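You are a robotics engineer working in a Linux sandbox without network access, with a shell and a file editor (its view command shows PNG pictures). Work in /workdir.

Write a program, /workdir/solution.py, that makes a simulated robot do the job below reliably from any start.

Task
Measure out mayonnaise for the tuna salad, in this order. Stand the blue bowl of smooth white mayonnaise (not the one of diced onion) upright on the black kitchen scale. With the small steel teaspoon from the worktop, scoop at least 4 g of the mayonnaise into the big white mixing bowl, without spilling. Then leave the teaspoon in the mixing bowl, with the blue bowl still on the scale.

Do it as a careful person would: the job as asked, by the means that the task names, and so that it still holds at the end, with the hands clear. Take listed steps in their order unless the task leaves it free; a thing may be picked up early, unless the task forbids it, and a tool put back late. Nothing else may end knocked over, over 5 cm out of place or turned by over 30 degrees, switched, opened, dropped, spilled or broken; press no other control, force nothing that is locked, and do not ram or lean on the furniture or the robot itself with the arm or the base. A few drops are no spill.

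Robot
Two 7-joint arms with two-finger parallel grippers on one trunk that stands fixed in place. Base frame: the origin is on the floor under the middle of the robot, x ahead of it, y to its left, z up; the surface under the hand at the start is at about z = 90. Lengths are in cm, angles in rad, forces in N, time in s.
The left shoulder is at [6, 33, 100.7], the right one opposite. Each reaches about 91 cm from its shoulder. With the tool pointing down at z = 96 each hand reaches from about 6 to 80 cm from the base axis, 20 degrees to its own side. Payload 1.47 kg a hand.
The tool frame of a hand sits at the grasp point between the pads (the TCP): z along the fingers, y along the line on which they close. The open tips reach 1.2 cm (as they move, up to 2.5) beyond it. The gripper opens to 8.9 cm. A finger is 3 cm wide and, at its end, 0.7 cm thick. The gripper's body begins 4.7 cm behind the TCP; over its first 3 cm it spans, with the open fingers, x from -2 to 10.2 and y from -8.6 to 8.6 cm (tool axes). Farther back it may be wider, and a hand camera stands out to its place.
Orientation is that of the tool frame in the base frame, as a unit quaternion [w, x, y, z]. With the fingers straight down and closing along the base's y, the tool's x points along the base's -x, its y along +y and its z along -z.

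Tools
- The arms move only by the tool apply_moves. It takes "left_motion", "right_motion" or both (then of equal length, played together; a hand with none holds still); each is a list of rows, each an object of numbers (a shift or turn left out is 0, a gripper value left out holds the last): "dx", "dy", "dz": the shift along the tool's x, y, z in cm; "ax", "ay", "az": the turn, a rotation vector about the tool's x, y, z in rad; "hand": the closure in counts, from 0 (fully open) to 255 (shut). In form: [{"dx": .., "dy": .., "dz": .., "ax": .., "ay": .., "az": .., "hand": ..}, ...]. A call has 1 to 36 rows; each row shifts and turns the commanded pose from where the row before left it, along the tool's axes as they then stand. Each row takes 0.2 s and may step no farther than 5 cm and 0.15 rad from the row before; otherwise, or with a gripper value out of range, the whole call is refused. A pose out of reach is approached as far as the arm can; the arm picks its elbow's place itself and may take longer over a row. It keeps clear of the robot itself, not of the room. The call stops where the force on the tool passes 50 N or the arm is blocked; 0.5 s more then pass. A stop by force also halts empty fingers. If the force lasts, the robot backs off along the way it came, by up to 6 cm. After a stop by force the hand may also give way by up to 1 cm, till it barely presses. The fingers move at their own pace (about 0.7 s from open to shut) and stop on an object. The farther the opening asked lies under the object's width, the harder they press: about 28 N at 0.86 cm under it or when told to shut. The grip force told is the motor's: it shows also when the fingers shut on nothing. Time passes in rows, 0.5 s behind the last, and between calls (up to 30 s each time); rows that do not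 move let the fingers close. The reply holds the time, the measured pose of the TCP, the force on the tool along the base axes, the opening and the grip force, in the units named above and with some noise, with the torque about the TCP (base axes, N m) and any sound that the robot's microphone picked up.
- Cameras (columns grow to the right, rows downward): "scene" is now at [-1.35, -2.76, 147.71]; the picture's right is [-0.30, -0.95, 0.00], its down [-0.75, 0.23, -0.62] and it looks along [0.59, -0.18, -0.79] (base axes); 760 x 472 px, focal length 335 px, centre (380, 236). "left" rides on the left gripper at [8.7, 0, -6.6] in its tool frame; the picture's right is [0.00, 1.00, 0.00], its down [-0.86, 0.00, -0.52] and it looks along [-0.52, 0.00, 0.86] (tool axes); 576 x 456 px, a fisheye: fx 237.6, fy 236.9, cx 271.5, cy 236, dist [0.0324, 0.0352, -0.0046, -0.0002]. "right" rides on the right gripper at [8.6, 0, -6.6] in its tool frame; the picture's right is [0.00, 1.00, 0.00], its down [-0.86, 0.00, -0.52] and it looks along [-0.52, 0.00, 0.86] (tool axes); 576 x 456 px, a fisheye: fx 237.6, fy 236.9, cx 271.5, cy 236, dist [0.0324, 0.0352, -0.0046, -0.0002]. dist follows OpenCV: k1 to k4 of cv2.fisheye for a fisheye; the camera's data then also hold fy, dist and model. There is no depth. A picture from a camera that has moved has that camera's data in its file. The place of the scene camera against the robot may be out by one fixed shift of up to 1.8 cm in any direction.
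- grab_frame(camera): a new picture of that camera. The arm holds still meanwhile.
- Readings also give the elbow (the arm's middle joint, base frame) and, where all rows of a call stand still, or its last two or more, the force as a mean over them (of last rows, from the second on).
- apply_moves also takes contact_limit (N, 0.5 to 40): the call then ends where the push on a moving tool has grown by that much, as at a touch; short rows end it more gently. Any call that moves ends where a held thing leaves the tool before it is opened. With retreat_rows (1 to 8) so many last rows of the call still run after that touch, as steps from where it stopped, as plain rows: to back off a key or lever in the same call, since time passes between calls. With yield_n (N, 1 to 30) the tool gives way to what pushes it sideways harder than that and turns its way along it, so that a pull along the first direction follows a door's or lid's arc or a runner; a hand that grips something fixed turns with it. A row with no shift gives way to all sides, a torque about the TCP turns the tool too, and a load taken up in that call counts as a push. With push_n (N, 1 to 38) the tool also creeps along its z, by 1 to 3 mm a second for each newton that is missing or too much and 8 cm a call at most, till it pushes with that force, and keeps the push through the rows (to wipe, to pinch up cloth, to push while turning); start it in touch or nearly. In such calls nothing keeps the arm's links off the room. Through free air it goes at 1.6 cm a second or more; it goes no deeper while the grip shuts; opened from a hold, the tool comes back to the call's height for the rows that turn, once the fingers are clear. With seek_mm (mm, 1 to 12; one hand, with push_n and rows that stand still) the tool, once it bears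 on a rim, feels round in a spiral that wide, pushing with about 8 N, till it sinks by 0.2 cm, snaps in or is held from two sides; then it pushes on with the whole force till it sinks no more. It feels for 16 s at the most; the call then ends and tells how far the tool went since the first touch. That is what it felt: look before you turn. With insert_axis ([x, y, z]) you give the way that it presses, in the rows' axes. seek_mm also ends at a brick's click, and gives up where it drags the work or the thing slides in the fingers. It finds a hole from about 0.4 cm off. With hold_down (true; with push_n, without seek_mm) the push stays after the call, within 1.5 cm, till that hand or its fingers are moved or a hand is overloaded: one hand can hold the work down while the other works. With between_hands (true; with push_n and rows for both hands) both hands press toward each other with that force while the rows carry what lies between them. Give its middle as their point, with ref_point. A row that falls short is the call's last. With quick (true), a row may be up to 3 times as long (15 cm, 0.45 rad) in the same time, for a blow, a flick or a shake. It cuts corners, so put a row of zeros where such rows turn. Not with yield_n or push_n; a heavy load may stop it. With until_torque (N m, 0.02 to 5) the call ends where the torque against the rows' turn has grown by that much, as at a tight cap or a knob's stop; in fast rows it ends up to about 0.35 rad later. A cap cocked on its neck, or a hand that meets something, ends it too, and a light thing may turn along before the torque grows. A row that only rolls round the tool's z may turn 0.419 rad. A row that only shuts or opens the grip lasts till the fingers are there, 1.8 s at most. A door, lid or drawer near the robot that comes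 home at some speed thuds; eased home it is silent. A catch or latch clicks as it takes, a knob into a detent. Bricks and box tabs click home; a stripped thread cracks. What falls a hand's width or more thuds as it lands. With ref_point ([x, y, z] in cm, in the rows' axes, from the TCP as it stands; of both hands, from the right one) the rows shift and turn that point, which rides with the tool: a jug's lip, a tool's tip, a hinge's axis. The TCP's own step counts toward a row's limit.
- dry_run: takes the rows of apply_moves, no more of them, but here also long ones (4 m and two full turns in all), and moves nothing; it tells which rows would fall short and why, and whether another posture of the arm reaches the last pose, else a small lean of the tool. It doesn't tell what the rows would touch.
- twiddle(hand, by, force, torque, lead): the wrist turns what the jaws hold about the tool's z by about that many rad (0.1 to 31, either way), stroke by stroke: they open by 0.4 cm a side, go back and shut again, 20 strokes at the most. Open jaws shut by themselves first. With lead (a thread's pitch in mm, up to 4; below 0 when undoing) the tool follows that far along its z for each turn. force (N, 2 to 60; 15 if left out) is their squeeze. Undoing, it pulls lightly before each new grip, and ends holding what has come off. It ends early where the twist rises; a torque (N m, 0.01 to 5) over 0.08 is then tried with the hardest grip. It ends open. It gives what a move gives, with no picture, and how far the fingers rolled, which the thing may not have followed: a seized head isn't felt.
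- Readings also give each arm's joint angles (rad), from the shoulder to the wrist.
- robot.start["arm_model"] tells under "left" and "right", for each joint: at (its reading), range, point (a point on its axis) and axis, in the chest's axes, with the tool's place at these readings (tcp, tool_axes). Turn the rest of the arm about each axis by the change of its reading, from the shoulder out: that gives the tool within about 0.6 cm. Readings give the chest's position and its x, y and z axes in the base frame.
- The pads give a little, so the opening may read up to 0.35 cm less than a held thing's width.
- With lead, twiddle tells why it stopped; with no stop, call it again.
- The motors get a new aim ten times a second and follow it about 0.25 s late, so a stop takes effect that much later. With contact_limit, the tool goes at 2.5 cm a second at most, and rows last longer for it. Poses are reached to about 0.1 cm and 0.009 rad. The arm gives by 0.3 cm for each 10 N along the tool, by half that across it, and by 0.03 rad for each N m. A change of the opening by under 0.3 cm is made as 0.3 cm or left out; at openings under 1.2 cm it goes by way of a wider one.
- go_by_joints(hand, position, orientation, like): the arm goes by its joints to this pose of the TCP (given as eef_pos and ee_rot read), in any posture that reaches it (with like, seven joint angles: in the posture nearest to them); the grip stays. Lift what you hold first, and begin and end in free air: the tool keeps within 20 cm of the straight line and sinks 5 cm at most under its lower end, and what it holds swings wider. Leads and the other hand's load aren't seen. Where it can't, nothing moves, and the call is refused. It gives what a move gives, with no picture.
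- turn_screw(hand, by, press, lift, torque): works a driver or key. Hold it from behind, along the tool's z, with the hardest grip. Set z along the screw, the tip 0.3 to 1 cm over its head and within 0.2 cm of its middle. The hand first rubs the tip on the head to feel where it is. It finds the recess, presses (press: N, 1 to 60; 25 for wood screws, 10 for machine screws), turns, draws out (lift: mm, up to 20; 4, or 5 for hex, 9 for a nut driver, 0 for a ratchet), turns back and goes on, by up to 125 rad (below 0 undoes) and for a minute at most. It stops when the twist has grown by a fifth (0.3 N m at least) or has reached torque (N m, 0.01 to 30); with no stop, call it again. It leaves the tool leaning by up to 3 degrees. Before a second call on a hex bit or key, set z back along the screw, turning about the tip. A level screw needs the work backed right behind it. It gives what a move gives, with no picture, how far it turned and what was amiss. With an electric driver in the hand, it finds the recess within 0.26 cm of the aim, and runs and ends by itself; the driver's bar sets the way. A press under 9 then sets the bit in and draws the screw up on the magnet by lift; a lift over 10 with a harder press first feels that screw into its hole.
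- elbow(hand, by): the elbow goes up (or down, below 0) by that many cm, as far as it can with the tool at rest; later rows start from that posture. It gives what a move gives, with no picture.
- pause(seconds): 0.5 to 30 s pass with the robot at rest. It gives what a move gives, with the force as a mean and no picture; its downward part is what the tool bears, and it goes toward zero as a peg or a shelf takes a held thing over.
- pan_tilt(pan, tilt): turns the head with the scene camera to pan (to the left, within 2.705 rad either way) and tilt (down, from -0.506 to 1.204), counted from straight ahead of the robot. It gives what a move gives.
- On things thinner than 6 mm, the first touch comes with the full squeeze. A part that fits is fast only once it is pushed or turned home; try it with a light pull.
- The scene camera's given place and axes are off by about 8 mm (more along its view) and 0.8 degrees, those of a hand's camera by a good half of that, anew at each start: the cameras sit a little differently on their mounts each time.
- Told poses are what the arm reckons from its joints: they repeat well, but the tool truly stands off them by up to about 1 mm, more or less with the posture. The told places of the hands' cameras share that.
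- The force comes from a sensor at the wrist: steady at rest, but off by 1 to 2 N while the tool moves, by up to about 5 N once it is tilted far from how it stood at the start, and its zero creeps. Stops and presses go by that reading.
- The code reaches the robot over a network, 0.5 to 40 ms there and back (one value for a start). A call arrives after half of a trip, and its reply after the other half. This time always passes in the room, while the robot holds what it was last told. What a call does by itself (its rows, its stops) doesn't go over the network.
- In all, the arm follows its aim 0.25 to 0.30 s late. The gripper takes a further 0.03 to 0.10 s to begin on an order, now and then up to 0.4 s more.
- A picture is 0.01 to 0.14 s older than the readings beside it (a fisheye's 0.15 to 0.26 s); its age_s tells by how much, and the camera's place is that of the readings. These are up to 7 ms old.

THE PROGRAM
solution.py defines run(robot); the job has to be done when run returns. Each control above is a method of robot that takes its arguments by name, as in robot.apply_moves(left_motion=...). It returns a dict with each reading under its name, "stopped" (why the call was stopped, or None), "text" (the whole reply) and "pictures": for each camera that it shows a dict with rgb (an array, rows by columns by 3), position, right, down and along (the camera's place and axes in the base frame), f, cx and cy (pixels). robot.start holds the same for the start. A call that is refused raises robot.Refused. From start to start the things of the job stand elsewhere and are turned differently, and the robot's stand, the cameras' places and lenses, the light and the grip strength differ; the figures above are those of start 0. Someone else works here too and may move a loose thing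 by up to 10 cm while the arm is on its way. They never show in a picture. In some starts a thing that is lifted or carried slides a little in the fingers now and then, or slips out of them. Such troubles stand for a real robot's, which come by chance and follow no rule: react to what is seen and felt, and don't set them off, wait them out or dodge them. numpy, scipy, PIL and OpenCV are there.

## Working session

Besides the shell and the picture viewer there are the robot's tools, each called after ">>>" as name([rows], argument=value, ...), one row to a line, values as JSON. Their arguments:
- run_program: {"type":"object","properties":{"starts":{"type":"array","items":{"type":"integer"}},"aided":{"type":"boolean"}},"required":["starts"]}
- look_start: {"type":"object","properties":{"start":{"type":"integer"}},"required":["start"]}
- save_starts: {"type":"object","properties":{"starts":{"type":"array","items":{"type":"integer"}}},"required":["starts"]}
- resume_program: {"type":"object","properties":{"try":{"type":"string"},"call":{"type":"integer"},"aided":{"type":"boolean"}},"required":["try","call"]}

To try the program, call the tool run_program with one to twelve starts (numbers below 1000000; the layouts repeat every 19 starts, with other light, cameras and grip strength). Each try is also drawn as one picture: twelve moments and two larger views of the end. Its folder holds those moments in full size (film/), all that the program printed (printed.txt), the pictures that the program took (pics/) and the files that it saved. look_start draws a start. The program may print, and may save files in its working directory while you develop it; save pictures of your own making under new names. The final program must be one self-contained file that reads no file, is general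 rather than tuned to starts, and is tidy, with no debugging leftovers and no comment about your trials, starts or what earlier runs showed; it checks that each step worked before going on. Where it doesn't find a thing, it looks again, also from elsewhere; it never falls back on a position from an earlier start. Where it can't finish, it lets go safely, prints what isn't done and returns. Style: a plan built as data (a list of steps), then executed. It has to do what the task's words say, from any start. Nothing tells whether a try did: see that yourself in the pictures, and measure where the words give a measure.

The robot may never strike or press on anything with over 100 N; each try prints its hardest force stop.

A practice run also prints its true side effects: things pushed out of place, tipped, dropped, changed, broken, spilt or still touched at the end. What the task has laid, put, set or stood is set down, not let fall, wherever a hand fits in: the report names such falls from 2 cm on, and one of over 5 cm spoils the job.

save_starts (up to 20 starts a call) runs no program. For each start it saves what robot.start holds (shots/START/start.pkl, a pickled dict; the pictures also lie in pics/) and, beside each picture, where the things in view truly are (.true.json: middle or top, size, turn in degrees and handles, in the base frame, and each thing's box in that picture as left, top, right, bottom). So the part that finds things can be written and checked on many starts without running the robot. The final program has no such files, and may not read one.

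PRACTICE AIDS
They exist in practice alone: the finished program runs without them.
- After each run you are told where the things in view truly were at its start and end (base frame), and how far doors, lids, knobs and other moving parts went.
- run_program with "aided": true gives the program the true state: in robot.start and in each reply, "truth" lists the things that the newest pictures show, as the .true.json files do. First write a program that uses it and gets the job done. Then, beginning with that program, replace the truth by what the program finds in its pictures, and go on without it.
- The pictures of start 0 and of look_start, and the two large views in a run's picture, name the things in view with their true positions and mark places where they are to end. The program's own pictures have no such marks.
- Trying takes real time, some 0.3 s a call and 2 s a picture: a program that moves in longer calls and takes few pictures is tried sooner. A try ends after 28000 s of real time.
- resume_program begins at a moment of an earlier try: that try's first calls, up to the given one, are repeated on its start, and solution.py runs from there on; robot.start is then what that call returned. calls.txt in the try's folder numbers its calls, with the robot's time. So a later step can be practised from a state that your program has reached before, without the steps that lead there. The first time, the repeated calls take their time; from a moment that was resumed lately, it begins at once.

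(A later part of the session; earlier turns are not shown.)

```bash
cd /workdir && cat src/a_head.py src/b_view.py src/c_find.py
```

```text
"""Weigh out mayonnaise: blue bowl onto the scale, spoonfuls into the mixing bowl, spoon left there.

Lengths are in cm and angles in degrees, in the robot's base frame unless said otherwise.
"""
from collections import Counter
from collections.abc import Callable
from dataclasses import dataclass
from functools import cached_property
from itertools import product

import cv2
import numpy as np
from scipy import ndimage
from scipy.spatial.transform import Rotation

WORKTOP = 90.0
UP = np.array([0.0, 0.0, 1.0])

MAYO_RADIUS, MAYO_HEIGHT = 4.15, 4.7
MIXING_RADIUS, MIXING_HEIGHT, MIXING_FLOOR = 10.9, 10.0, 1.0
SCALE_HALF, SCALE_HEIGHT = (11.0, 8.5), 1.8
PAN_OFFSET, DISPLAY_OFFSET, DISPLAY_HALF = 1.8, -8.6, (1.2, 3.0)
SPOON_MIDDLE, HEAD_OFFSET, HEAD_HALF = 0.8, 4.6, (2.28, 1.39)


class Trouble(Exception):
    """A step did not work out as it should."""


class Setback(Trouble):
    """What an earlier step had achieved no longer holds."""


# ---------------------------------------------------------------------------- geometry

def turn(axis, degrees):
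    return Rotation.from_euler(axis, degrees, degrees=True).as_matrix()


def aim(heading, lean=0.0):
    """Tool axes: the camera's side faces `heading`, the fingers lean that way from straight down."""
    return turn("z", heading) @ turn("y", -lean) @ np.diag([1.0, -1.0, -1.0])


def towards(heading):
    return np.array([np.cos(np.radians(heading)), np.sin(np.radians(heading)), 0.0])


def bearing(vector):
    return float(np.degrees(np.arctan2(vector[1], vector[0])))


def wrap(degrees):
    return (degrees + 180.0) % 360.0 - 180.0


def at_height(point, z):
    return np.array([point[0], point[1], z], float)


def apart(a, b):
    """Horizontal distance."""
    return np.linalg.norm(np.asarray(a)[..., :2] - np.asarray(b)[..., :2], axis=-1)


def angle_between(axes_a, axes_b):
    return float(np.degrees(Rotation.from_matrix(axes_a.T @ axes_b).magnitude()))


def ellipse(half_x, half_y, count=72):
    angles = np.linspace(0, 2 * np.pi, count, endpoint=False)
    return np.stack([half_x * np.cos(angles), half_y * np.sin(angles), np.zeros(count)], -1)


def rectangle(half_x, half_y, count=16, share=0.85):
    """Points along the four sides, short of the corners."""
    run = np.linspace(-share, share, count)
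    return np.array([point for s in (-1, 1) for t in run
                     for point in ((s * half_x, t * half_y, 0), (t * half_x, s * half_y, 0))])


def climb(score, start, steps, rounds=5):
    """Pattern search for the nearest maximum; the steps halve each round."""
    best, steps = np.array(start, float), np.array(steps, float)
    moves = np.array([m for m in product((-1, 0, 1), repeat=len(best)) if 0 < np.abs(m).sum() <= 2])
    value = score(best)
    for _ in range(rounds):
        for _ in range(12):
            values = [score(best + move * steps) for move in moves]
            if max(values) <= value + 1e-9:
                break
            best, value = best + moves[int(np.argmax(values))] * steps, max(values)
        steps /= 2
    return best, value


@dataclass
class Thing:
    """Where something is: the middle of its top (or rim), which way it points, and its radius if round."""
    place: np.ndarray
    heading: float = 0.0
    pitch: float = 0.0
    radius: float = 0.0

    def points(self, local):
        (c, s, _), (run, rise, _) = towards(self.heading), towards(self.pitch)
        axes = np.array([[c * run, s * run, rise], [-s, c, 0], [-c * rise, -s * rise, run]])
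        return self.place + np.asarray(local, float) @ axes


# ---------------------------------------------------------------------------- pictures

class View:
    """A picture with its camera. `shift` corrects the camera's place, along its own axes."""

    def __init__(self, picture, shift=(0.0, 0.0, 0.0)):
        self.rgb = np.asarray(picture["rgb"], np.float32)
        self.axes = np.array([picture["right"], picture["down"], picture["along"]], float)
        self.position = np.asarray(picture["position"], float) + np.asarray(shift) @ self.axes
        self.focal = np.array([picture["f"], picture.get("fy", picture["f"])], float)
        self.centre = np.array([picture["cx"], picture["cy"]], float)
        self.fisheye = picture["dist"] if picture.get("model") == "fisheye" else None
        self.grey = self.rgb.mean(axis=2)
        self.warmth = (self.rgb[..., 0] - self.rgb[..., 2]) / (3 * self.grey + 20)
        self.seen = np.ones(self.grey.shape, np.float32)
        if self.fisheye is not None:
            rows, columns = np.indices(self.grey.shape)
            self.seen[np.hypot(columns - self.centre[0], rows - self.centre[1]) > 1.17 * self.focal[0]] = 0

    def project(self, points):
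        local = (np.asarray(points, float) - self.position) @ self.axes.T
        if self.fisheye is None:
            scale = 1 / np.maximum(local[..., 2], 1e-3)
        else:
            off_axis = np.hypot(local[..., 0], local[..., 1]) + 1e-9
            angle = np.arctan2(off_axis, local[..., 2])
            scale = angle * np.polyval([*self.fisheye[::-1], 1.0], angle ** 2) / off_axis
        return (self.centre + self.focal * local[..., :2] * scale[..., None]).astype(np.float32)

    def sample(self, image, points):
        """The image's values at a list or a grid of points in space."""
        pixels = self.project(points)
        values = cv2.remap(image, pixels.reshape(-1, pixels.shape[-2], 2), None, cv2.INTER_LINEAR)
        return values.reshape(pixels.shape[:-1] + image.shape[2:])

    def hide(self, corners):
        """Marks what lies behind the convex body with these corners as not seen."""
        outline = cv2.convexHull(np.clip(self.project(corners), -4000, 4000).astype(np.int32))
        cv2.fillConvexPoly(self.seen, outline, 0)

    def foreign(self):
        """0 where the picture has the worktop's warm colour, up to 1 where it is grey or cold."""
        warm = self.warmth[(self.warmth > 0.18) & (self.seen > 0)]
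        usual = np.median(warm) if warm.size else 0.4
        return np.clip(1.15 - 1.3 * self.warmth / usual, 0, 1).astype(np.float32)

    def contrast(self, image, inner, outer):
        """Mean step of the image across an outline, given as pairs of points on its two sides."""
        pairs = np.stack([inner, outer])
        weight = self.sample(self.seen, pairs).min(axis=0)
        values = self.sample(image, pairs)
        return float((weight * (values[0] - values[1])).sum() / max(weight.sum(), 0.4 * len(weight)))

    @cached_property
    def edges(self):
        field = edge_field(self.rgb)
        return np.dstack([field.real, field.imag]) * self.seen[..., None]

    def follows(self, points, ahead):
        """How well the picture's edges run along an outline, from -1 to 1 for each of its points.

        `ahead` holds for each point one a little farther along the outline.
        """
        step = self.project(ahead) - self.project(points)
        doubled = 2 * np.arctan2(step[..., 1], step[..., 0])
        edges = self.sample(self.edges, points)
        return edges[..., 0] * np.cos(doubled) - edges[..., 1] * np.sin(doubled)


def edge_field(rgb):
    """Edges as complex numbers: the size grows to 1 with the contrast, the angle is twice that of the normal."""
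    light = np.sqrt(rgb + 8)
    squared = ((cv2.Scharr(light, -1, 0, 1) + 1j * cv2.Scharr(light, -1, 1, 0)) ** 2).sum(axis=2)
    return (squared / (np.abs(squared) + 900)).astype(np.complex64)


def plan_grid(middle, half, cell):
    """A level grid of points; rows run along x, columns along y."""
    half = np.broadcast_to(half, 2)
    x, y = (cell * np.arange(-round(h / cell), round(h / cell) + 1) for h in half)
    return np.asarray(middle, float) + np.stack(np.meshgrid(x, y, [0.0], indexing="ij"), -1)[:, :, 0]


def within(grid, middle, half):
    return (np.abs(grid - middle)[..., :2] <= half).all(axis=-1)


def stencil(half, cell, heading=0.0):
    """Coordinates along and across `heading` for the cells of a square filter."""
    cells = plan_grid(np.zeros(3), half, cell)
    return cells @ towards(heading), cells @ towards(heading + 90)


def mean_under(plan, mask):
    return cv2.filter2D(plan, -1, (mask / mask.sum()).astype(np.float32), borderType=cv2.BORDER_CONSTANT)


def mean_seen(plan, seen, mask):
    """Like mean_under, over what is seen; it fades where much is hidden."""
    return mean_under(plan * seen, mask) / np.maximum(mean_under(seen, mask), 0.6)


def peak(scores):
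    return np.unravel_index(np.argmax(scores), scores.shape)


def camera_shift(picture, tcp, tool, opening):
    """How far a hand's camera sits off its told place, from the outline of the two finger pads."""
    view = View(picture)
    light = np.sqrt(np.clip(view.rgb.max(axis=2), 30, 130))

    def outline(grow):
        points = []
        for side in (-1, 1):
            inner, outer, tip = side * opening / 2, side * (opening / 2 + 0.65), 1.2 + grow
            points += [np.linspace((-1.2, inner, tip), (1.2, inner, tip), 14),
                       np.linspace((-1.5 - 2 * grow, inner, -2.0), (-1.5 - 2 * grow, inner, 0.8), 14),
                       np.linspace((1.4, inner + side * 0.15, tip), (1.4, outer - side * 0.15, tip), 10),
                       np.linspace((1.5, outer + side * grow, -0.6), (1.5, outer + side * grow, 0.9), 14)]
        return tcp + np.vstack(points) @ tool.T

    def fit(band):
        outside, inside = outline(band), outline(-band)
        return lambda shift: view.contrast(light, outside - shift @ view.axes, inside - shift @ view.axes)

    shift = max((np.array(s) for s in product(np.arange(-1.2, 1.3, 0.3), repeat=3)), key=fit(0.25))
    shift, _ = climb(fit(0.2), shift, [0.15] * 3, 2)
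    return climb(fit(0.08), shift, [0.06] * 3, 3)


# ---------------------------------------------------------------------------- finding things
# Each finder searches one view within `half` of `middle` and returns a Thing, or None.

def find_mayonnaise(view, middle, half, smooth):
    """A blue rim round a white filling, `smooth` unless scooped from; `middle` is at the height of the rim."""
    cell = 0.25
    grid = plan_grid(middle, np.add(half, 5), cell)
    seen = view.sample(view.seen, grid)
    radius = np.hypot(*stencil(4.5, cell))
    white, warmth = view.sample(view.rgb.min(axis=2), grid), view.sample(view.warmth, grid)
    filling, rim = radius < 2.2, np.abs(radius - 3.85) < 0.25
    brightness = mean_seen(white, seen, filling)
    grain = mean_seen(np.abs(white - cv2.GaussianBlur(white, (0, 0), 1.5)), seen, filling) / (brightness + 10)
    blueness = mean_seen(np.clip(warmth, -0.06, 0.06), seen, filling) - mean_seen(warmth, seen, rim)
    score = within(grid, middle, half) * np.clip(blueness, 0, 0.3) * brightness / 255 * np.exp(-smooth * (grain / 0.035) ** 2)
    if score.max() < 0.035:
        return None
    rough = grid[peak(score)]
    blue = np.clip(-view.warmth, -0.05, 0.12)

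    def fit(xy):
        centre = at_height(xy, rough[2])
        return view.contrast(blue, *(centre + ellipse(r, r) for r in (MAYO_RADIUS - 0.2, MAYO_RADIUS + 0.15)))

    best, _ = climb(fit, rough[:2], [0.1, 0.1], 3)
    DEBUG.update(score=score.max(), grain=grain[peak(score)], bright=brightness[peak(score)], blue=blueness[peak(score)], second=(score * (apart(grid, rough) > 4)).max(), edge=_)  # DEBUG
    return Thing(at_height(best, rough[2]), radius=MAYO_RADIUS)


def find_mixing_bowl(view, middle, half):
    """A big, light, colourless disc with the worktop round it."""
    cell, rim = 0.5, WORKTOP + MIXING_HEIGHT
    grid = plan_grid(at_height(middle, rim), np.add(half, 14), cell)
    foreign = view.foreign()
    pale = foreign * np.clip((view.grey - 35) / 35, 0, 1) * np.clip(2.5 - 5 * np.ptp(view.rgb, axis=2) / (view.grey + 10), 0, 1)
    radius = np.hypot(*stencil(14, cell))
    seen = view.sample(view.seen, grid)
    inside, around = radius < MIXING_RADIUS - 0.3, np.abs(radius - MIXING_RADIUS - 1.5) < 1.2
    score = mean_seen(view.sample(pale, grid), seen, inside) ** 3 * mean_seen(view.sample(1 - foreign, grid), seen, around)
    if score.max() < 0.25:
        return None
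    rough = grid[peak(score)]
    outward = ellipse(1, 1, 120)
    sight = view.position - (rough + MIXING_RADIUS * outward)
    outward = outward[(outward * sight).sum(axis=1) < 0.4 * sight[:, 2]]

    def fit(xy):
        centre = at_height(xy, rim - 0.2)
        return sum(view.contrast(pale, centre + (MIXING_RADIUS - band) * outward,
                                 centre + (MIXING_RADIUS + band) * outward) for band in (0.15, 0.4, 0.9))

    best, _ = climb(fit, rough[:2], [0.4, 0.4], 4)
    DEBUG.update(score=score.max(), second=(score * (apart(grid, rough) > 10)).max(), edge=_)  # DEBUG
    return Thing(at_height(best, rim), radius=MIXING_RADIUS)


def find_scale(view, middle, half, heading=None):
    """A black plate on the worktop; its heading runs from the display to the pan and may be known roughly."""
    cell, top = 0.5, WORKTOP + SCALE_HEIGHT
    grid = plan_grid(at_height(middle, top), np.add(half, 16), cell)
    foreign = view.foreign()
    seen = view.sample(view.seen, grid)
    black = view.sample(foreign * np.clip((110 - view.grey) / 40, 0.3, 1), grid)
    bare = view.sample(1 - foreign, grid)
    found = []
    for angle in np.arange(-90, 90, 10) if heading is None else heading + np.arange(-30, 31, 10):
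        along, across = stencil(16, cell, angle)
        beyond = np.maximum(np.abs(along) - SCALE_HALF[0], np.abs(across) - SCALE_HALF[1])
        border, around = np.abs(beyond + 2) < 1.8, np.abs(beyond - 1.5) < 1
        score = mean_seen(black, seen, border) ** 2 * mean_seen(bare, seen, around)
        found.append((score.max(), *grid[peak(score)][:2], angle))
    score, *rough = max(found)
    if score < 0.25:
        return None

    def fit(pose):
        plate = Thing(at_height(pose, top), pose[2])
        edge = plate.points(rectangle(*SCALE_HALF))
        outward = plate.points(rectangle(*np.add(SCALE_HALF, 1))) - edge
        edge[(outward * (view.position - edge)).sum(axis=1) > 0, 2] -= SCALE_HEIGHT - 0.5
        return sum(view.contrast(foreign, edge - band * outward, edge + band * outward) for band in (0.2, 0.7))

    best, _ = climb(fit, rough, [0.4, 0.4, 3.0], 4)
    DEBUG.update(score=score, edge=_)  # DEBUG
    if heading is not None:
        return Thing(at_height(best, top), best[2])
    window = plan_grid((DISPLAY_OFFSET, 0, 0), DISPLAY_HALF, 0.2)
    green = view.rgb[..., 1] - (view.rgb[..., 0] + view.rgb[..., 2]) / 2
    return max((Thing(at_height(best, top), wrap(best[2] + flip)) for flip in (0, 180)),
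               key=lambda plate: view.sample(green, plate.points(window)).mean())


def ridge(plan, stretch, across):
    """By how much a thin strip stands out against the ground on both of its sides."""
    left, strip, right = (mean_under(plan, stretch & (np.abs(across - aside) < 0.35)) for aside in (-1.0, 0, 1.0))
    return np.clip(strip - np.maximum(left, right), 0, 1)


def glimpse_spoon(view, middle, half):
    """Steel of a teaspoon's shape and length on the bare worktop; this works from afar."""
    cell = 0.25
    grid = plan_grid(at_height(middle, WORKTOP + SPOON_MIDDLE), np.add(half, 9), cell)
    steel = view.sample(view.foreign() * view.seen, grid)
    searched = within(grid, middle, half)
    found = []
    for heading in range(0, 360, 6):
        along, across = stencil(9.5, cell, heading)
        oval = np.hypot((along - HEAD_OFFSET) / HEAD_HALF[0], across / HEAD_HALF[1])
        head = mean_under(steel, oval < 0.9) - mean_under(steel, (np.abs(oval - 1.45) < 0.2) & (along > 2.5))
        neck, handle, beyond = (ridge(steel, np.abs(along - at) < length / 2, across)
                                for at, length in ((-0.6, 4.0), (-4.6, 4.0), (-8.6, 1.6)))
        beside = mean_under(steel, (np.abs(along - 1) < 6) & (np.abs(np.abs(across) - 2.6) < 0.8))
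        score = searched * head * np.sqrt(neck * handle) * (1 - beyond) * (1 - beside) ** 2
        found.append((score.max(), *grid[peak(score)][:2], heading))
    score, *rough = max(found)
    DEBUG.update(score=score, second=max([f[0] for f in found if apart(f[1:3], rough[:2]) > 8] + [0]))  # DEBUG
    return Thing(at_height(rough, grid[0, 0, 2]), wrap(rough[2])) if score > 0.11 else None


def find_dishes(views, middle, half):
    """The small round dishes near `middle`: rims on which views from different places agree."""
    cell, radii = 0.15, np.arange(2.9, 6.5, 0.15)
    level = plan_grid(at_height(middle, 0), np.add(half, 7), cell)
    offsets = np.fft.ifftshift((level - at_height(middle, 0)) @ np.array([1, 1j, 0]))
    rings = [np.exp(-((np.abs(offsets) - radius) / cell) ** 2) for radius in radii]
    rings = [np.fft.fft2(ring * np.exp(-2j * np.angle(offsets)) / ring.sum()) for ring in rings]
    heights = WORKTOP + np.arange(1.4, 7.3, 0.4)
    scores = np.zeros((len(radii), *level.shape[:2]), np.float32)
    tops = np.zeros_like(scores)
    for height in heights:
        grid = level + height * UP
        edges = sum(edge_field(view.sample(view.rgb, grid)) * view.sample(view.seen, grid) for view in views)
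        spectrum = np.fft.fft2(edges / len(views))
        for index, ring in enumerate(rings):
            score = np.fft.ifft2(spectrum * ring).real
            tops[index][score > scores[index]] = height
            scores[index] = np.maximum(scores[index], score)
    dishes = []
    while scores.max() > 0.3:
        index, row, column = peak(scores)
        nearby = scores[:, max(row - 1, 0):row + 2, max(column - 1, 0):column + 2].max(axis=(1, 2))
        outermost = max(i for i in range(index, min(index + 4, len(radii))) if nearby[i] >= 0.8 * nearby[index])
        dishes.append(Thing(at_height(level[row, column], tops[index, row, column]), radius=radii[outermost]))
        dishes[-1].heading = scores.max()  # DEBUG
        scores[apart(level, dishes[-1].place) < 0.5 * (radii[:, None, None] + dishes[-1].radius)] = 0
    return dishes


def dollop_area(view, mixing):
    """How many square cm of the mixing bowl's bottom are covered with something creamy."""
    cell = 0.1
    grid = plan_grid(at_height(mixing.place, WORKTOP + MIXING_FLOOR + 0.5), 7.0, cell)
    seen = cv2.erode(view.sample(view.seen, grid), np.ones((5, 5))) > 0.9
    plan = cv2.GaussianBlur(view.sample(view.rgb, grid), (0, 0), 2)
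    yellow = plan @ np.float32([-0.35, 1.0, -0.65]) / (plan.mean(axis=2) + 10)
    bottom = seen & (apart(grid, mixing.place) < 6.5)
    creamy = bottom & (yellow > np.percentile(yellow[bottom], 35) + 0.02) if bottom.any() else bottom
    DEBUG.update(yellow=yellow, creamy=creamy)  # DEBUG
    return ndimage.binary_opening(creamy, iterations=5).sum() * cell ** 2


# ---------------------------------------------------------------------------- the teaspoon's shape

def handle_point(along, side=0, grow=0.0):
    """A point on the handle's middle line or on one of its edges, in the spoon's own frame."""
    return np.stack([along, side * (np.interp(along, (-5.5, -2, 1.7), (0.4, 0.28, 0.14)) + grow),
                     np.interp(along, (-6.9, -3, 0, 2), (-0.59, 0.11, 0.48, 0.32))], -1)


def spoon_outline(grow=0.0):
    """Forty points round the head and forty round the handle, and the same a little farther along."""
    def points(step):
        angles, along = np.linspace(-2.6, 2.6, 40) + step, np.linspace(-6.4, 1.7, 18) + step
        head = np.stack([HEAD_OFFSET + (HEAD_HALF[0] + grow) * np.cos(angles),
                         (HEAD_HALF[1] + grow) * np.sin(angles), np.full(40, 0.15)], -1)
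        end = handle_point(np.full(4, -6.93 - grow), np.linspace(-0.4, 0.4, 4) + step)
        return np.vstack([head, handle_point(along[::-1], -1, grow), end, handle_point(along, 1, grow)])

    return np.stack([points(0.0), points(0.04)])


SPOON_OUTLINE = spoon_outline()
SPOON_HEAD = np.array([HEAD_OFFSET, 0.0, -0.3])
SPOON_MATCH = 0.2


def outline_fits(views, outlines):
    outlines = np.asarray(outlines)
    return np.mean([view.follows(outlines[..., 0, :, :], outlines[..., 1, :, :]) for view in views], axis=0)


def spoon_match(views, outlines):
    """How well head and handle of each placed SPOON_OUTLINE follow the views' edges, from 0 to 1."""
    fits = outline_fits(views, outlines)
    return np.sqrt(np.maximum(fits[..., :40].mean(axis=-1), 0) * np.maximum(fits[..., 40:].mean(axis=-1), 0))


def spoon_likeness(views, spoon):
    """A stricter measure: edges on every part of the outline, none just outside it, and no colour within."""
    on, outside = outline_fits(views, spoon.points([SPOON_OUTLINE, spoon_outline(0.6)])).reshape(2, 8, 10).mean(axis=2)
    rgb = np.array([view.sample(view.rgb, spoon.points(handle_point(np.linspace(-6, 6, 25)))) for view in views])
    colour = np.median(np.ptp(rgb, axis=-1) / (rgb.max(axis=-1) + 15))
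    return np.exp(np.log(np.maximum(on - np.maximum(outside, 0), 0.02)).mean()) * np.clip(1.7 - 3 * colour, 0, 1)


def best_spoon(views, spoons):
    matches = spoon_match(views, [spoon.points(SPOON_OUTLINE) for spoon in spoons])
    return spoons[int(np.argmax(matches))], matches.max()


def spoon_candidates(view, middle, half, count=6):
    """The most spoon-like outlines in one view from above, whatever they lie on; their heights are vague."""
    cell = 0.18
    level = plan_grid(at_height(middle, 0), half + 8, cell)
    heights = WORKTOP + np.array([0.8, 2.4, 4.0, 5.6])
    spectra = np.array([np.fft.fft2(edge_field(view.sample(view.rgb, level + height * UP))
                                    * view.sample(view.seen, level + height * UP)) for height in heights])
    searched = within(level, middle, half)
    found = []
    for heading in range(0, 360, 3):
        points, ahead = Thing(np.zeros(3), heading).points(SPOON_OUTLINE)
        doubled_normals = -np.exp(2j * np.angle((ahead - points) @ np.array([1, 1j, 0])))
        score = searched
        for part in np.split(np.arange(80), (20, 40)):
            kernel = np.zeros(level.shape[:2], np.complex64)
            np.add.at(kernel, tuple(-np.round(points[part, :2] / cell).astype(int).T), doubled_normals[part].conj())
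            score = score * np.maximum(np.fft.ifft2(spectra * np.fft.fft2(kernel)).real, 0)
        layer, row, column = peak(score)
        found.append((score.max(), Thing(level[row, column] + heights[layer] * UP, heading)))
    candidates = []
    for _, spoon in sorted(found, key=lambda pair: -pair[0]):
        if all(apart(spoon.place, other.place) > 2.5 or abs(wrap(spoon.heading - other.heading)) > 20 for other in candidates):
            candidates.append(spoon)
    return candidates[:count]


def placed_in_depth(views, candidate):
    """Gives a candidate from the first view the height and pitch on which all views agree."""
    head = candidate.points((HEAD_OFFSET, 0, 0))
    sight = (views[0].position - head) / np.linalg.norm(views[0].position - head)
    spoons = []
    for height, slope in product(WORKTOP + np.arange(0.5, 8.6, 0.3), np.arange(-0.9, 0.91, 0.04)):
        axis = towards(candidate.heading) + slope * sight
        axis /= np.linalg.norm(axis)
        place = head + sight * (height - head[2]) / sight[2] - HEAD_OFFSET * axis
        spoons.append(Thing(place, bearing(axis), np.degrees(np.arcsin(axis[2]))))
    rough, _ = best_spoon(views, spoons)
    pose, _ = climb(lambda p: spoon_match(views, Thing(p[:3], *p[3:]).points(SPOON_OUTLINE)),
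                    [*rough.place, rough.heading, rough.pitch], [0.16, 0.16, 0.3, 1.5, 2.5], 3)
    return Thing(pose[:3], *pose[3:])


def find_spoon(views, middle, half):
    """The teaspoon in views from different places, flat or propped up on something."""
    spoons = [placed_in_depth(views, candidate) for candidate in spoon_candidates(views[0], middle, half)]
    likeness = [spoon_likeness(views, spoon) for spoon in spoons]
    DEBUG.update(like=max(likeness), next=sorted(likeness)[-2], rank=np.argmax(likeness), pitch=spoons[int(np.argmax(likeness))].pitch, z=spoons[int(np.argmax(likeness))].place[2])  # DEBUG
    return spoons[int(np.argmax(likeness))] if max(likeness) > SPOON_MATCH else None


def refit_spoon(view, spoon):
    """The teaspoon's exact place, if it still lies within a centimetre of where it was seen."""
    for step in (0.16, 0.04):
        shifts = plan_grid(np.zeros(3), 5 * step, step).reshape(-1, 3)
        spoon, match = best_spoon([view], [Thing(spoon.place + shift, spoon.heading + 8 * step * swing, spoon.pitch)
                                           for shift in shifts for swing in range(-2, 3)])
    DEBUG.update(match=match)  # DEBUG
    return spoon if match > SPOON_MATCH else None


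@dataclass
class Hold:
    """How the spoon sits in the hand: its head in the tool's frame, and the tool's axes when it lies level."""
    head: np.ndarray
    level: np.ndarray

    @classmethod
    def of(cls, spoon, tcp, tool):
        return cls((spoon.points(SPOON_HEAD) - tcp) @ tool, (spoon.points(np.eye(3)) - spoon.place) @ tool)

    @property
    def lean(self):
        return np.degrees(np.arctan2(self.level[0, 2], -self.level[2, 2]))

    def in_tool(self, local):
        return self.head + (local - SPOON_HEAD) @ self.level

    def lying(self, tcp, tool):
        """The spoon's place and direction with the tool at this pose."""
        axis = tool @ self.level[0]
        return Thing(tcp + tool @ self.in_tool(np.zeros(3)), bearing(axis), np.degrees(np.arcsin(axis[2])))

    def pose(self, head_place, heading, dip=0.0, spin=0.0):
        """The tool's pose for the head at a place, dipped from level, and spun round the tool's axis."""
        tool = turn("z", heading) @ turn("y", max(dip, self.lean - FLATTEST_LEAN)) @ self.level @ turn("z", spin)
        return head_place - tool @ self.head, tool

    def slid(self, along, dip, swing=0.0, up=0.0, aside=0.0):
        """The hold after the spoon has shifted and has turned about the pads."""
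        level = Thing(np.zeros(3), swing, -dip).points(np.eye(3)) @ self.level
        return Hold(PAD_CORNER + (self.level @ (self.head - PAD_CORNER) + (along, aside, up)) @ level, level)

    def followed(self, view, tcp, tool):
        """The hold that the hand's own camera shows now; of two that fit alike, the one that has slid less."""
        def match(slides):
            outlines = [tcp + self.slid(*slide).in_tool(SPOON_OUTLINE) @ tool.T for slide in slides]
            return spoon_match([view], outlines) - np.abs(slides) @ (0.04, 0.002, 0.004, 0.08, 0.04)

        slides = np.array(list(product(np.linspace(-1.8, 1.8, 25), np.arange(-12, 37, 2), (-1.2, 0, 1.2), [0], [0])))
        slide, value = climb(lambda one: match([one])[0], slides[np.argmax(match(slides))], [0.1, 1.2, 0.6, 0.1, 0.06], 2)
        log('   hold', slide, value, match([np.zeros(5)])[0], self.slid(*slide).head, self.slid(*slide).lean)  # DEBUG
        return self.slid(*slide) if value > SPOON_MATCH else self
```

```bash
cd /workdir && cat src/d_read.py src/e_arm.py src/f_kitchen.py
```

```text
# ---------------------------------------------------------------------------- reading the scale

DIGIT_PITCH, DIGIT_CELL = 1.11, 0.155
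# The display's digits 0 to 9: ink from 0 to 9 in ten rows of seven cells.
DIGITS = (
    "0145310 2798951 4952682 6820593 6820494 6820494 6930593 4952782 1798951 0144310",
    "0134200 1589510 3658510 1138510 0038510 0038510 0038500 1148511 3789874 2333332",
    "0245410 2788861 4741693 1101683 0014861 0158620 1585100 4872111 6988874 2334331",
    "0245310 3888961 5731682 1101682 0158840 0146861 1211594 6731694 4888972 0244420",
    "0002430 0017961 0158961 0375761 1652761 5722761 7867985 4545874 0002761 0001320",
    "2444430 4987661 5841110 5854410 5988972 3432694 1100495 5732694 4888861 1244410",
    "0135420 1688871 3852452 5833310 6977862 6952594 5830495 4852584 1688862 0134310",
    "3555552 5777993 1112772 0005830 0038610 0169300 0287100 0496000 0494000 0132000",
    "1245410 3787871 5941693 5841682 2787850 4865772 7820495 6830595 4876872 1355420",
    "0134310 2788851 5942682 6820594 5941694 3787894 1233584 3532682 3888851 0245310",
)


def standardised(values):
    values = values - values.mean(axis=-1, keepdims=True)
    return values / (np.linalg.norm(values, axis=-1, keepdims=True) + 1e-9)


def display_picture(view, scale, cell):
    """The scale's display, upright and cut to its frame."""
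    light = np.log(view.rgb[..., 1] + 10)

    def frame(pose, local):
        return Thing(at_height(pose, scale.place[2]), pose[2]).points(local * pose[3])

    def fit(band):
        inner, outer = (rectangle(*np.add(DISPLAY_HALF, side * band)) for side in (-1, 1))
        return lambda pose: view.contrast(light, frame(pose, inner), frame(pose, outer))

    rough = max((np.r_[place[:2], scale.heading, 1.0] for place in
                 scale.points(plan_grid((DISPLAY_OFFSET, 0, 0), 1.2, 0.2)).reshape(-1, 3)), key=fit(0.2))
    best, _ = climb(fit(0.09), rough, [0.1, 0.1, 1.5, 0.02], 3)
    return view.sample(view.grey, frame(best, plan_grid(np.zeros(3), DISPLAY_HALF, cell)))[::-1, ::-1]


def digit_ink(picture, cell, middle):
    """Ten rows of seven cells round `middle`, given as cm (down, right) from the display's middle."""
    rows, columns = np.meshgrid(np.arange(10) - 4.5, np.arange(7) - 3.0, indexing="ij")
    where = [(offset + steps * DIGIT_CELL) / cell + (size - 1) / 2
             for offset, steps, size in zip(middle, (rows, columns), picture.shape)]
    return -ndimage.map_coordinates(picture, where, order=1, mode="nearest").ravel()


def read_scale(view, scale):
    """The grams shown, or None if the display cannot be made out in this view."""
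    cell = 0.04
    picture = cv2.GaussianBlur(display_picture(view, scale, cell), (0, 0), 1.2)
    patterns = standardised(np.array([[int(ink) for ink in digit.replace(" ", "")] for digit in DIGITS], float))
    for count in (3, 2):
        matches = []
        for index in range(count):
            right = (index - (count - 1) / 2) * DIGIT_PITCH - 0.89
            inks = [digit_ink(picture, cell, (-0.2 + down, right + aside))
                    for down, aside in product((-0.06, 0, 0.06), repeat=2)]
            matches.append((standardised(np.array(inks)) @ patterns.T).max(axis=0))
        ranked = np.sort(matches, axis=1)
        DEBUG.update({f'best{count}': ranked[:, -1].min(), f'gap{count}': (ranked[:, -1] - ranked[:, -2]).min()})  # DEBUG
        if ranked[:, -1].min() > 0.85 and (ranked[:, -1] - ranked[:, -2]).min() > 0.05:
            return int("".join(str(digit) for digit in np.argmax(matches, axis=1)))
    return None


# ---------------------------------------------------------------------------- the arms

CAMERA_MOUNT = np.array([8.7, 0.0, -6.6])
CAMERA_LEAN = 31.0
PALM_EDGE = np.array([3.8, 0.0, -4.7])
PAD_CORNER = np.array([-1.1, 0.0, 2.0])
FLATTEST_LEAN = 58.0
FULL_OPENING = 8.9
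TRAVEL_HEIGHT = WORKTOP + 15.0
PARKING = {"left": ((28.0, 48.0, 120.0), aim(20, 15)), "right": ((25.0, -50.0, 120.0), aim(-20, 15))}


def box(xs, ys, zs):
    return np.array(list(product(xs, ys, zs)), float)


def finger_parts(opening):
    """Points on the pads and on the links behind them, in the tool's frame: one array for each part."""
    half, tip = opening / 2, 2.5 - 1.3 * (opening / FULL_OPENING) ** 2.5
    return [part for side in (-1, 1) for part in (
        box((-1.5, -0.75, 0, 0.75, 1.5), (side * half, side * (half + 0.68)), tip - np.arange(5.0)),
        box((-0.8, 0, 0.8), (side * half, side * (half + 1.3)), tip - 1.1 - np.arange(5.0)))]


def linkage_parts(opening):
    """Corners of the two linkages that carry the fingers, in the tool's frame."""
    half, back = opening / 2, -1.3 * (opening / FULL_OPENING) ** 2.5
    return [np.vstack([box((-1.2, 1.2), (side * half, side * (half + 2.4)), (back - 1.4, back - 3.5)),
                       box((-1.2, 1.2), (side * (half / 2 + 6.2),), (back - 3.8, -7.0))]) for side in (-1, 1)]


def hand_points(opening):
    """Points on the whole gripper and its camera, in the tool's frame."""
    knuckle = 6.4 + opening / 4
    return np.vstack([*finger_parts(opening),
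                      box((-2.5, 0, 2.5), np.linspace(-5.2, 5.2, 5), (-4.7, -8)),
                      box((-1, 1), (-knuckle, knuckle), (-5.0 - opening / 6,)),
                      box((-5.5,), (-2, 2), (-8, -12)),
                      box((7, 10.2), (-1.5, 1.5), (-5.5, -8.5))])


def clearance(points, thing):
    """How far each point stays outside a round thing that stands on the worktop (below 0: inside)."""
    return np.maximum(apart(points, thing.place) - thing.radius, points[..., 2] - thing.place[2])


class Arm:
    """One arm with its gripper and camera. Both arms share `readings` and `things` and keep them up to date."""

    def __init__(self, robot, side, readings, things):
        self.robot, self.side, self.readings, self.things = robot, side, readings, things
        self.shift = np.zeros(3)
        self.held, self.held_width, self.hold = None, 0.0, None
        model = robot.start["arm_model"][side]
        chest, axes = np.array(robot.start["chest position"]), np.array(robot.start["chest axes"])
        self.rest, self.limits = np.array(model["at"]), np.array(model["range"])
        self.joint_points = chest + np.array(model["point"]) @ axes
        self.joint_axes = np.array(model["axis"]) @ axes
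        self.rest_pose = chest + np.array(model["tcp"]) @ axes, (np.array(model["tool_axes"]) @ axes).T
        self.shoulder = self.joint_points[0]

    @property
    def tcp(self):
        return np.array(self.readings[f"{self.side}_eef_pos"], float)

    @property
    def tool(self):
        return Rotation.from_quat(np.roll(self.readings[f"{self.side}_ee_rot"], -1)).as_matrix()

    @property
    def opening(self):
        return self.readings[f"{self.side}_gripper_width"]

    @property
    def pose(self):
        return self.tcp, self.tool

    def outward(self, point):
        """The heading from the shoulder to a point."""
        return bearing(np.asarray(point) - self.shoulder)

    def forward(self, angles):
        """The tool's pose, and a point and the direction of each joint's axis, at these joint angles."""
        rotation, origin, points, axes = np.eye(3), np.zeros(3), [], []
        turns = Rotation.from_rotvec(self.joint_axes * (angles - self.rest)[:, None]).as_matrix()
        for point, axis, step in zip(self.joint_points, self.joint_axes, turns):
            points.append(rotation @ point + origin)
            axes.append(rotation @ axis)
            origin, rotation = origin + rotation @ (point - step @ point), rotation @ step
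        return rotation @ self.rest_pose[0] + origin, rotation @ self.rest_pose[1], np.array(points), np.array(axes)

    def posture(self, tcp, tool):
        """Joint angles for a pose with the elbow up and a little bent, or None if it is out of reach."""
        angles = np.array([0.4, 0.2, 0.0, 1.8, 0.0, 1.3, 0.0])
        for _ in range(80):
            now, now_tool, points, axes = self.forward(angles)
            miss = np.r_[(tcp - now) / 30, Rotation.from_matrix(tool @ now_tool.T).as_rotvec()]
            if np.linalg.norm(miss) < 1e-3:
                return angles if angles[3] > 0.7 else None
            jacobian = np.vstack([np.cross(axes, now - points).T / 30, axes.T])
            jacobian[:, 2] = 0
            change = jacobian.T @ np.linalg.solve(jacobian @ jacobian.T + 1e-3 * np.eye(6), miss)
            angles = angles + change * min(1.0, 0.4 / np.abs(change).max())
            angles[:6] = np.clip(angles[:6], *self.limits[:6].T)
            angles[6] = (angles[6] + np.pi) % (2 * np.pi) - np.pi
        return None

    def reaches(self, tcp, tool):
        return self.posture(tcp, tool) is not None

    def call(self, control, **arguments):
        """Runs a control and returns why it stopped early, if it did. Notices a thing that has slipped out."""
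        try:
            self.readings.update(getattr(self.robot, control)(**arguments))
        except self.robot.Refused as refusal:
            raise Trouble(f"the robot refused a move ({refusal})") from refusal
        stopped = self.readings["stopped"]
        log(self.readings["time_s"], self.side, control, self.tcp, 'F', self.readings[f"{self.side}_force"], 'w', self.opening, 'q', np.array(self.readings[f"{self.side}_joint angles"]), 'el', np.round(self.readings[f"{self.side}_elbow"]), stopped or '', self.readings.get('sound', '') if 'sound' in self.readings['text'] else '')  # DEBUG
        if self.held and self.opening < max(self.held_width - 0.9, 0.15):
            name = self.held
            self.release(FULL_OPENING)
            raise Trouble(f"the {name} slipped out of the fingers")
        return stopped

    def rows(self, poses, speed, turn_rate):
        """Rows of apply_moves that lead straight through the poses, at cm/s and degrees/s."""
        tcp, tool, rows = self.tcp, self.tool, []
        for goal, goal_tool in poses:
            twist = Rotation.from_matrix(tool.T @ goal_tool).as_rotvec()
            seconds = max(np.linalg.norm(goal - tcp) / speed, np.degrees(np.linalg.norm(twist)) / turn_rate)
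            count = max(1, int(np.ceil(seconds / 0.2)))
            for _ in range(count):
                values = np.r_[tool.T @ (goal - tcp), twist] / count
                rows.append(dict(zip(("dx", "dy", "dz", "ax", "ay", "az"), map(float, values))))
                tool = tool @ Rotation.from_rotvec(twist / count).as_matrix()
            tcp = np.asarray(goal, float)
        return rows

    def play(self, rows, **options):
        for first in range(0, len(rows), 36):
            stopped = self.call("apply_moves", **{f"{self.side}_motion": rows[first:first + 36]}, **options)
            if stopped:
                return stopped
        return None

    def move(self, *poses, speed=20.0, turn_rate=40.0):
        """Goes through the poses in free air."""
        stopped = self.play(self.rows(poses, speed, turn_rate))
        if stopped or np.linalg.norm(self.tcp - poses[-1][0]) > 1.0 or angle_between(self.tool, poses[-1][1]) > 5:
            raise Trouble(f"the {self.side} hand did not get where it should ({stopped or 'out of reach'})")

    def feel(self, *poses, limit, speed=2.5, turn_rate=20.0):
        """Goes slowly through the poses; stops and returns True where it meets `limit` newtons."""
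        return bool(self.play(self.rows(poses, speed, turn_rate), contact_limit=limit))

    def grip(self, width):
        self.play([{"hand": int(np.clip(255 * (1 - width / FULL_OPENING), 0, 255))}])

    def take(self, name, widths):
        """Shuts the fingers on a thing, and checks by the opening that they hold it."""
        self.grip(widths[0] - 1.0)
        if not widths[0] < self.opening < widths[1]:
            self.grip(widths[1] + 1.5)
            raise Trouble(f"the fingers missed the {name}")
        self.held, self.held_width = name, self.opening

    def release(self, width):
        self.things[self.held] = self.hold.lying(*self.pose) if self.hold else Thing(self.tcp)
        self.held = self.hold = None
        self.grip(width)

    def wait(self, seconds):
        self.call("pause", seconds=seconds)

    def within_reach(self, tcp, tool):
        """The pose, drawn toward the middle of the arm's range as far as is needed to reach it."""
        while not self.reaches(tcp, tool) and abs(apart(tcp, self.shoulder) - 42) > 2:
            tcp = tcp - 1.5 * np.sign(apart(tcp, self.shoulder) - 42) * towards(self.outward(tcp))
        return tcp, tool

    def rise(self, height=TRAVEL_HEIGHT):
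        if self.tcp[2] < height - 0.5:
            self.move(self.within_reach(at_height(self.tcp, height), self.tool), speed=12.0)

    def travel(self, tcp, tool):
        """Goes to a pose over the things on the worktop; the wrist turns the way that avoids its stop."""
        self.rise()
        above = self.within_reach(at_height(tcp, max(tcp[2], TRAVEL_HEIGHT)), tool)
        wrist = [wrap(bearing(axes[:, 1]) + 90 - self.outward(place)) for place, axes in ((self.tcp, self.tool), above)]
        halfway = (self.tcp + above[0]) / 2
        detour = [(halfway, aim(self.outward(halfway) + np.mean(wrist), 15))] if np.ptp(wrist) > 150 else []
        self.move(*detour, above, (tcp, tool))

    def park(self):
        """Goes aside, out of the scene camera's way, into a fresh elbow-up posture."""
        tcp, tool = np.array(PARKING[self.side][0]), PARKING[self.side][1]
        if np.linalg.norm(self.tcp - tcp) < 1 and angle_between(self.tool, tool) < 5:
            return
        self.rise(TRAVEL_HEIGHT + 8)
        self.call("go_by_joints", hand=self.side, position=tcp.tolist(), like=self.posture(tcp, tool).tolist(),
                  orientation=np.roll(Rotation.from_matrix(tool).as_quat(), 1).tolist())

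    def picture(self):
        self.wait(0.5)
        reply = self.robot.grab_frame(camera=self.side); self.truth = reply.get('truth'); return reply["pictures"][self.side]  # DEBUG
        return self.robot.grab_frame(camera=self.side)["pictures"][self.side]

    def look(self):
        """A view from the hand's camera. The gripper and a held spoon, which is followed, count as not seen."""
        view, (tcp, tool) = View(self.picture(), self.shift), self.pose
        for part in finger_parts(self.opening) + linkage_parts(self.opening):
            view.hide(tcp + part @ tool.T)
        view.seen[int(view.project(tcp + tool @ PALM_EDGE)[1]):] = 0
        view.tcp, view.tool, view.opening, view.truth, view.hold = tcp, tool, self.opening, self.truth, self.hold and (self.hold.head, self.hold.level)  # DEBUG
        keep(view, self.side)  # DEBUG
        if self.hold:
            self.hold = self.hold.followed(view, tcp, tool)
            for part in np.split(self.hold.in_tool(spoon_outline(0.35)[0]), 2):
                view.hide(tcp + part @ tool.T)
        return view

    def look_down_on(self, point, height=26.0):
        """Takes the camera over a point, `height` above the worktop, and returns its view."""
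        tool = aim(self.outward(point), CAMERA_LEAN + 4)
        camera = at_height(point, WORKTOP + height) - 2 * towards(self.outward(point))
        self.travel(*self.within_reach(camera - tool @ CAMERA_MOUNT, tool))
        return self.look()

    def look_from_both_sides(self, point):
        return [self.look_down_on(point + 10 * towards(self.outward(point) + side)) for side in (115, -115)]

    def calibrate(self):
        """Finds how the camera sits on its mount; returns whether the fingers showed clearly enough."""
        self.shift, sharpness = camera_shift(self.picture(), self.tcp, self.tool, self.opening)
        log('calib', self.side, self.shift, sharpness)  # DEBUG
        return sharpness > 2.0


# ---------------------------------------------------------------------------- what the robot knows

BLUE_BOWL, MIXING_BOWL, SCALE, SPOON = "blue bowl", "mixing bowl", "scale", "teaspoon"
SEARCH_MIDDLE, SEARCH_HALF = np.array([54.0, 0.0, WORKTOP]), (34.0, 50.0)
MIXING_PROFILE = (4.3, 6.5, 8.5, 10.0), (MIXING_FLOOR, 2.6, 5.3, MIXING_HEIGHT)


class Kitchen:
    """The two arms, where each thing was last seen, and how far the scooping has got."""

    def __init__(self, robot):
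        self.robot = robot
        self.things, readings = {}, dict(robot.start)
        self.arms = self.spoon_arm, self.bowl_arm = [Arm(robot, side, readings, self.things) for side in ("left", "right")]
        self.spoon_in_use = False
        self.grams_on_spoon = None
        self.grams_tipped = 0
        self.dollop = 0.0

    def on_scale(self, points, margin=0.0):
        if SCALE not in self.things:
            return False
        scale = self.things[SCALE]
        return within((points - scale.place) @ turn("z", scale.heading), 0, np.add(SCALE_HALF, margin))

    def ground(self, points, margin=0.0):
        """The height of the worktop or the scale under points."""
        return WORKTOP + SCALE_HEIGHT * self.on_scale(points, margin)

    def surface(self, points, margin):
        """The greatest height of the worktop, the scale and the two bowls within `margin` of points."""
        bowl, from_middle = self.things[BLUE_BOWL], apart(points, self.things[MIXING_BOWL].place)
        in_mixing_bowl = WORKTOP + np.interp(from_middle + margin, *MIXING_PROFILE)
        return np.maximum.reduce([self.ground(points, margin),
                                  bowl.place[2] * (apart(points, bowl.place) < MAYO_RADIUS + margin),
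                                  in_mixing_bowl * (from_middle < MIXING_RADIUS + margin)])

    def spot(self, name, view, near, half, heading=None):
        """Looks for a thing in one view and remembers it if it is there."""
        if name == SCALE:
            thing = find_scale(view, near, half, heading)
        elif name == MIXING_BOWL:
            thing = find_mixing_bowl(view, near, half)
        elif name == SPOON:
            thing = glimpse_spoon(view, near, half)
        else:
            smooth = not self.spoon_in_use
            thing = find_mayonnaise(view, at_height(near, self.ground(near) + MAYO_HEIGHT), half, smooth)
            if thing and self.ground(thing.place) != self.ground(near):
                thing = find_mayonnaise(view, at_height(thing.place, self.ground(thing.place) + MAYO_HEIGHT), 4.0, smooth)
        log('spot', name, thing, dbg())  # DEBUG
        if thing:
            self.things[name] = thing
        return thing

    def spot_again(self, name, view):
        """Looks for a thing where it was, then as far round that place as someone may have moved it."""
        before = self.things[name]
        return self.spot(name, view, before.place, 12.0, before.heading)

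    def overview(self, pan=0.0):
        self.bowl_arm.call("pan_tilt", pan=pan, tilt=0.85)
        return View(self.robot.grab_frame(camera="scene")["pictures"]["scene"])

    def guesses(self, name):
        """Places to look for a thing: where it was, where the scene camera shows it, then all over."""
        if name in self.things:
            yield self.things[name].place
        for pan in (0.0, 0.45, -0.45):
            for arm in self.arms:
                arm.park()
            if self.spot(name, self.overview(pan), SEARCH_MIDDLE, SEARCH_HALF):
                yield self.things[name].place
        for y, x in product((24, 0, -24), (-12, 12)):
            yield SEARCH_MIDDLE + (x, y, 0)

    def locate(self, name, height=26.0):
        """Finds a bowl or the scale from above with the hand's camera; returns it and the view."""
        for guess in self.guesses(name):
            for _ in range(2):
                view = self.bowl_arm.look_down_on(guess, height)
                thing = self.spot(name, view, guess, 14.0)
                if not thing:
                    break
                if apart(thing.place, guess) < 6:
                    return thing, view
                guess = thing.place
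        raise Trouble(f"the {name} was not found")

    def locate_spoon(self):
        """Finds the teaspoon from three places above it; returns it and the views."""
        for guess in self.guesses(SPOON):
            for _ in range(2):
                views = [self.spoon_arm.look_down_on(guess), *self.spoon_arm.look_from_both_sides(guess)]
                spoon = find_spoon(views, guess, 13.0)
                log('find spoon', spoon, dbg())  # DEBUG
                if not spoon:
                    break
                flat = at_height(spoon.place, self.ground(spoon.place) + SPOON_MIDDLE)
                if abs(spoon.pitch) < 5 and abs(spoon.place[2] - flat[2]) < 0.7:
                    spoon = Thing(flat, spoon.heading)
                self.things[SPOON] = spoon
                if apart(spoon.place, guess) < 7:
                    return spoon, views
                guess = spoon.place
        raise Trouble("the teaspoon was not found")


def survey(kitchen):
    for arm in kitchen.arms:
        arm.park()
        if not arm.calibrate():
            arm.look_down_on(arm.shoulder + (45, 0, 0))
            arm.calibrate()
            arm.park()
    view = kitchen.overview()
    for name in (SCALE, MIXING_BOWL, BLUE_BOWL):
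        if not kitchen.spot(name, view, SEARCH_MIDDLE, SEARCH_HALF):
            kitchen.locate(name)
    if not kitchen.spot(SPOON, view, SEARCH_MIDDLE, SEARCH_HALF):
        kitchen.locate_spoon()


def all_found(kitchen):
    return len(kitchen.things) == 4
```

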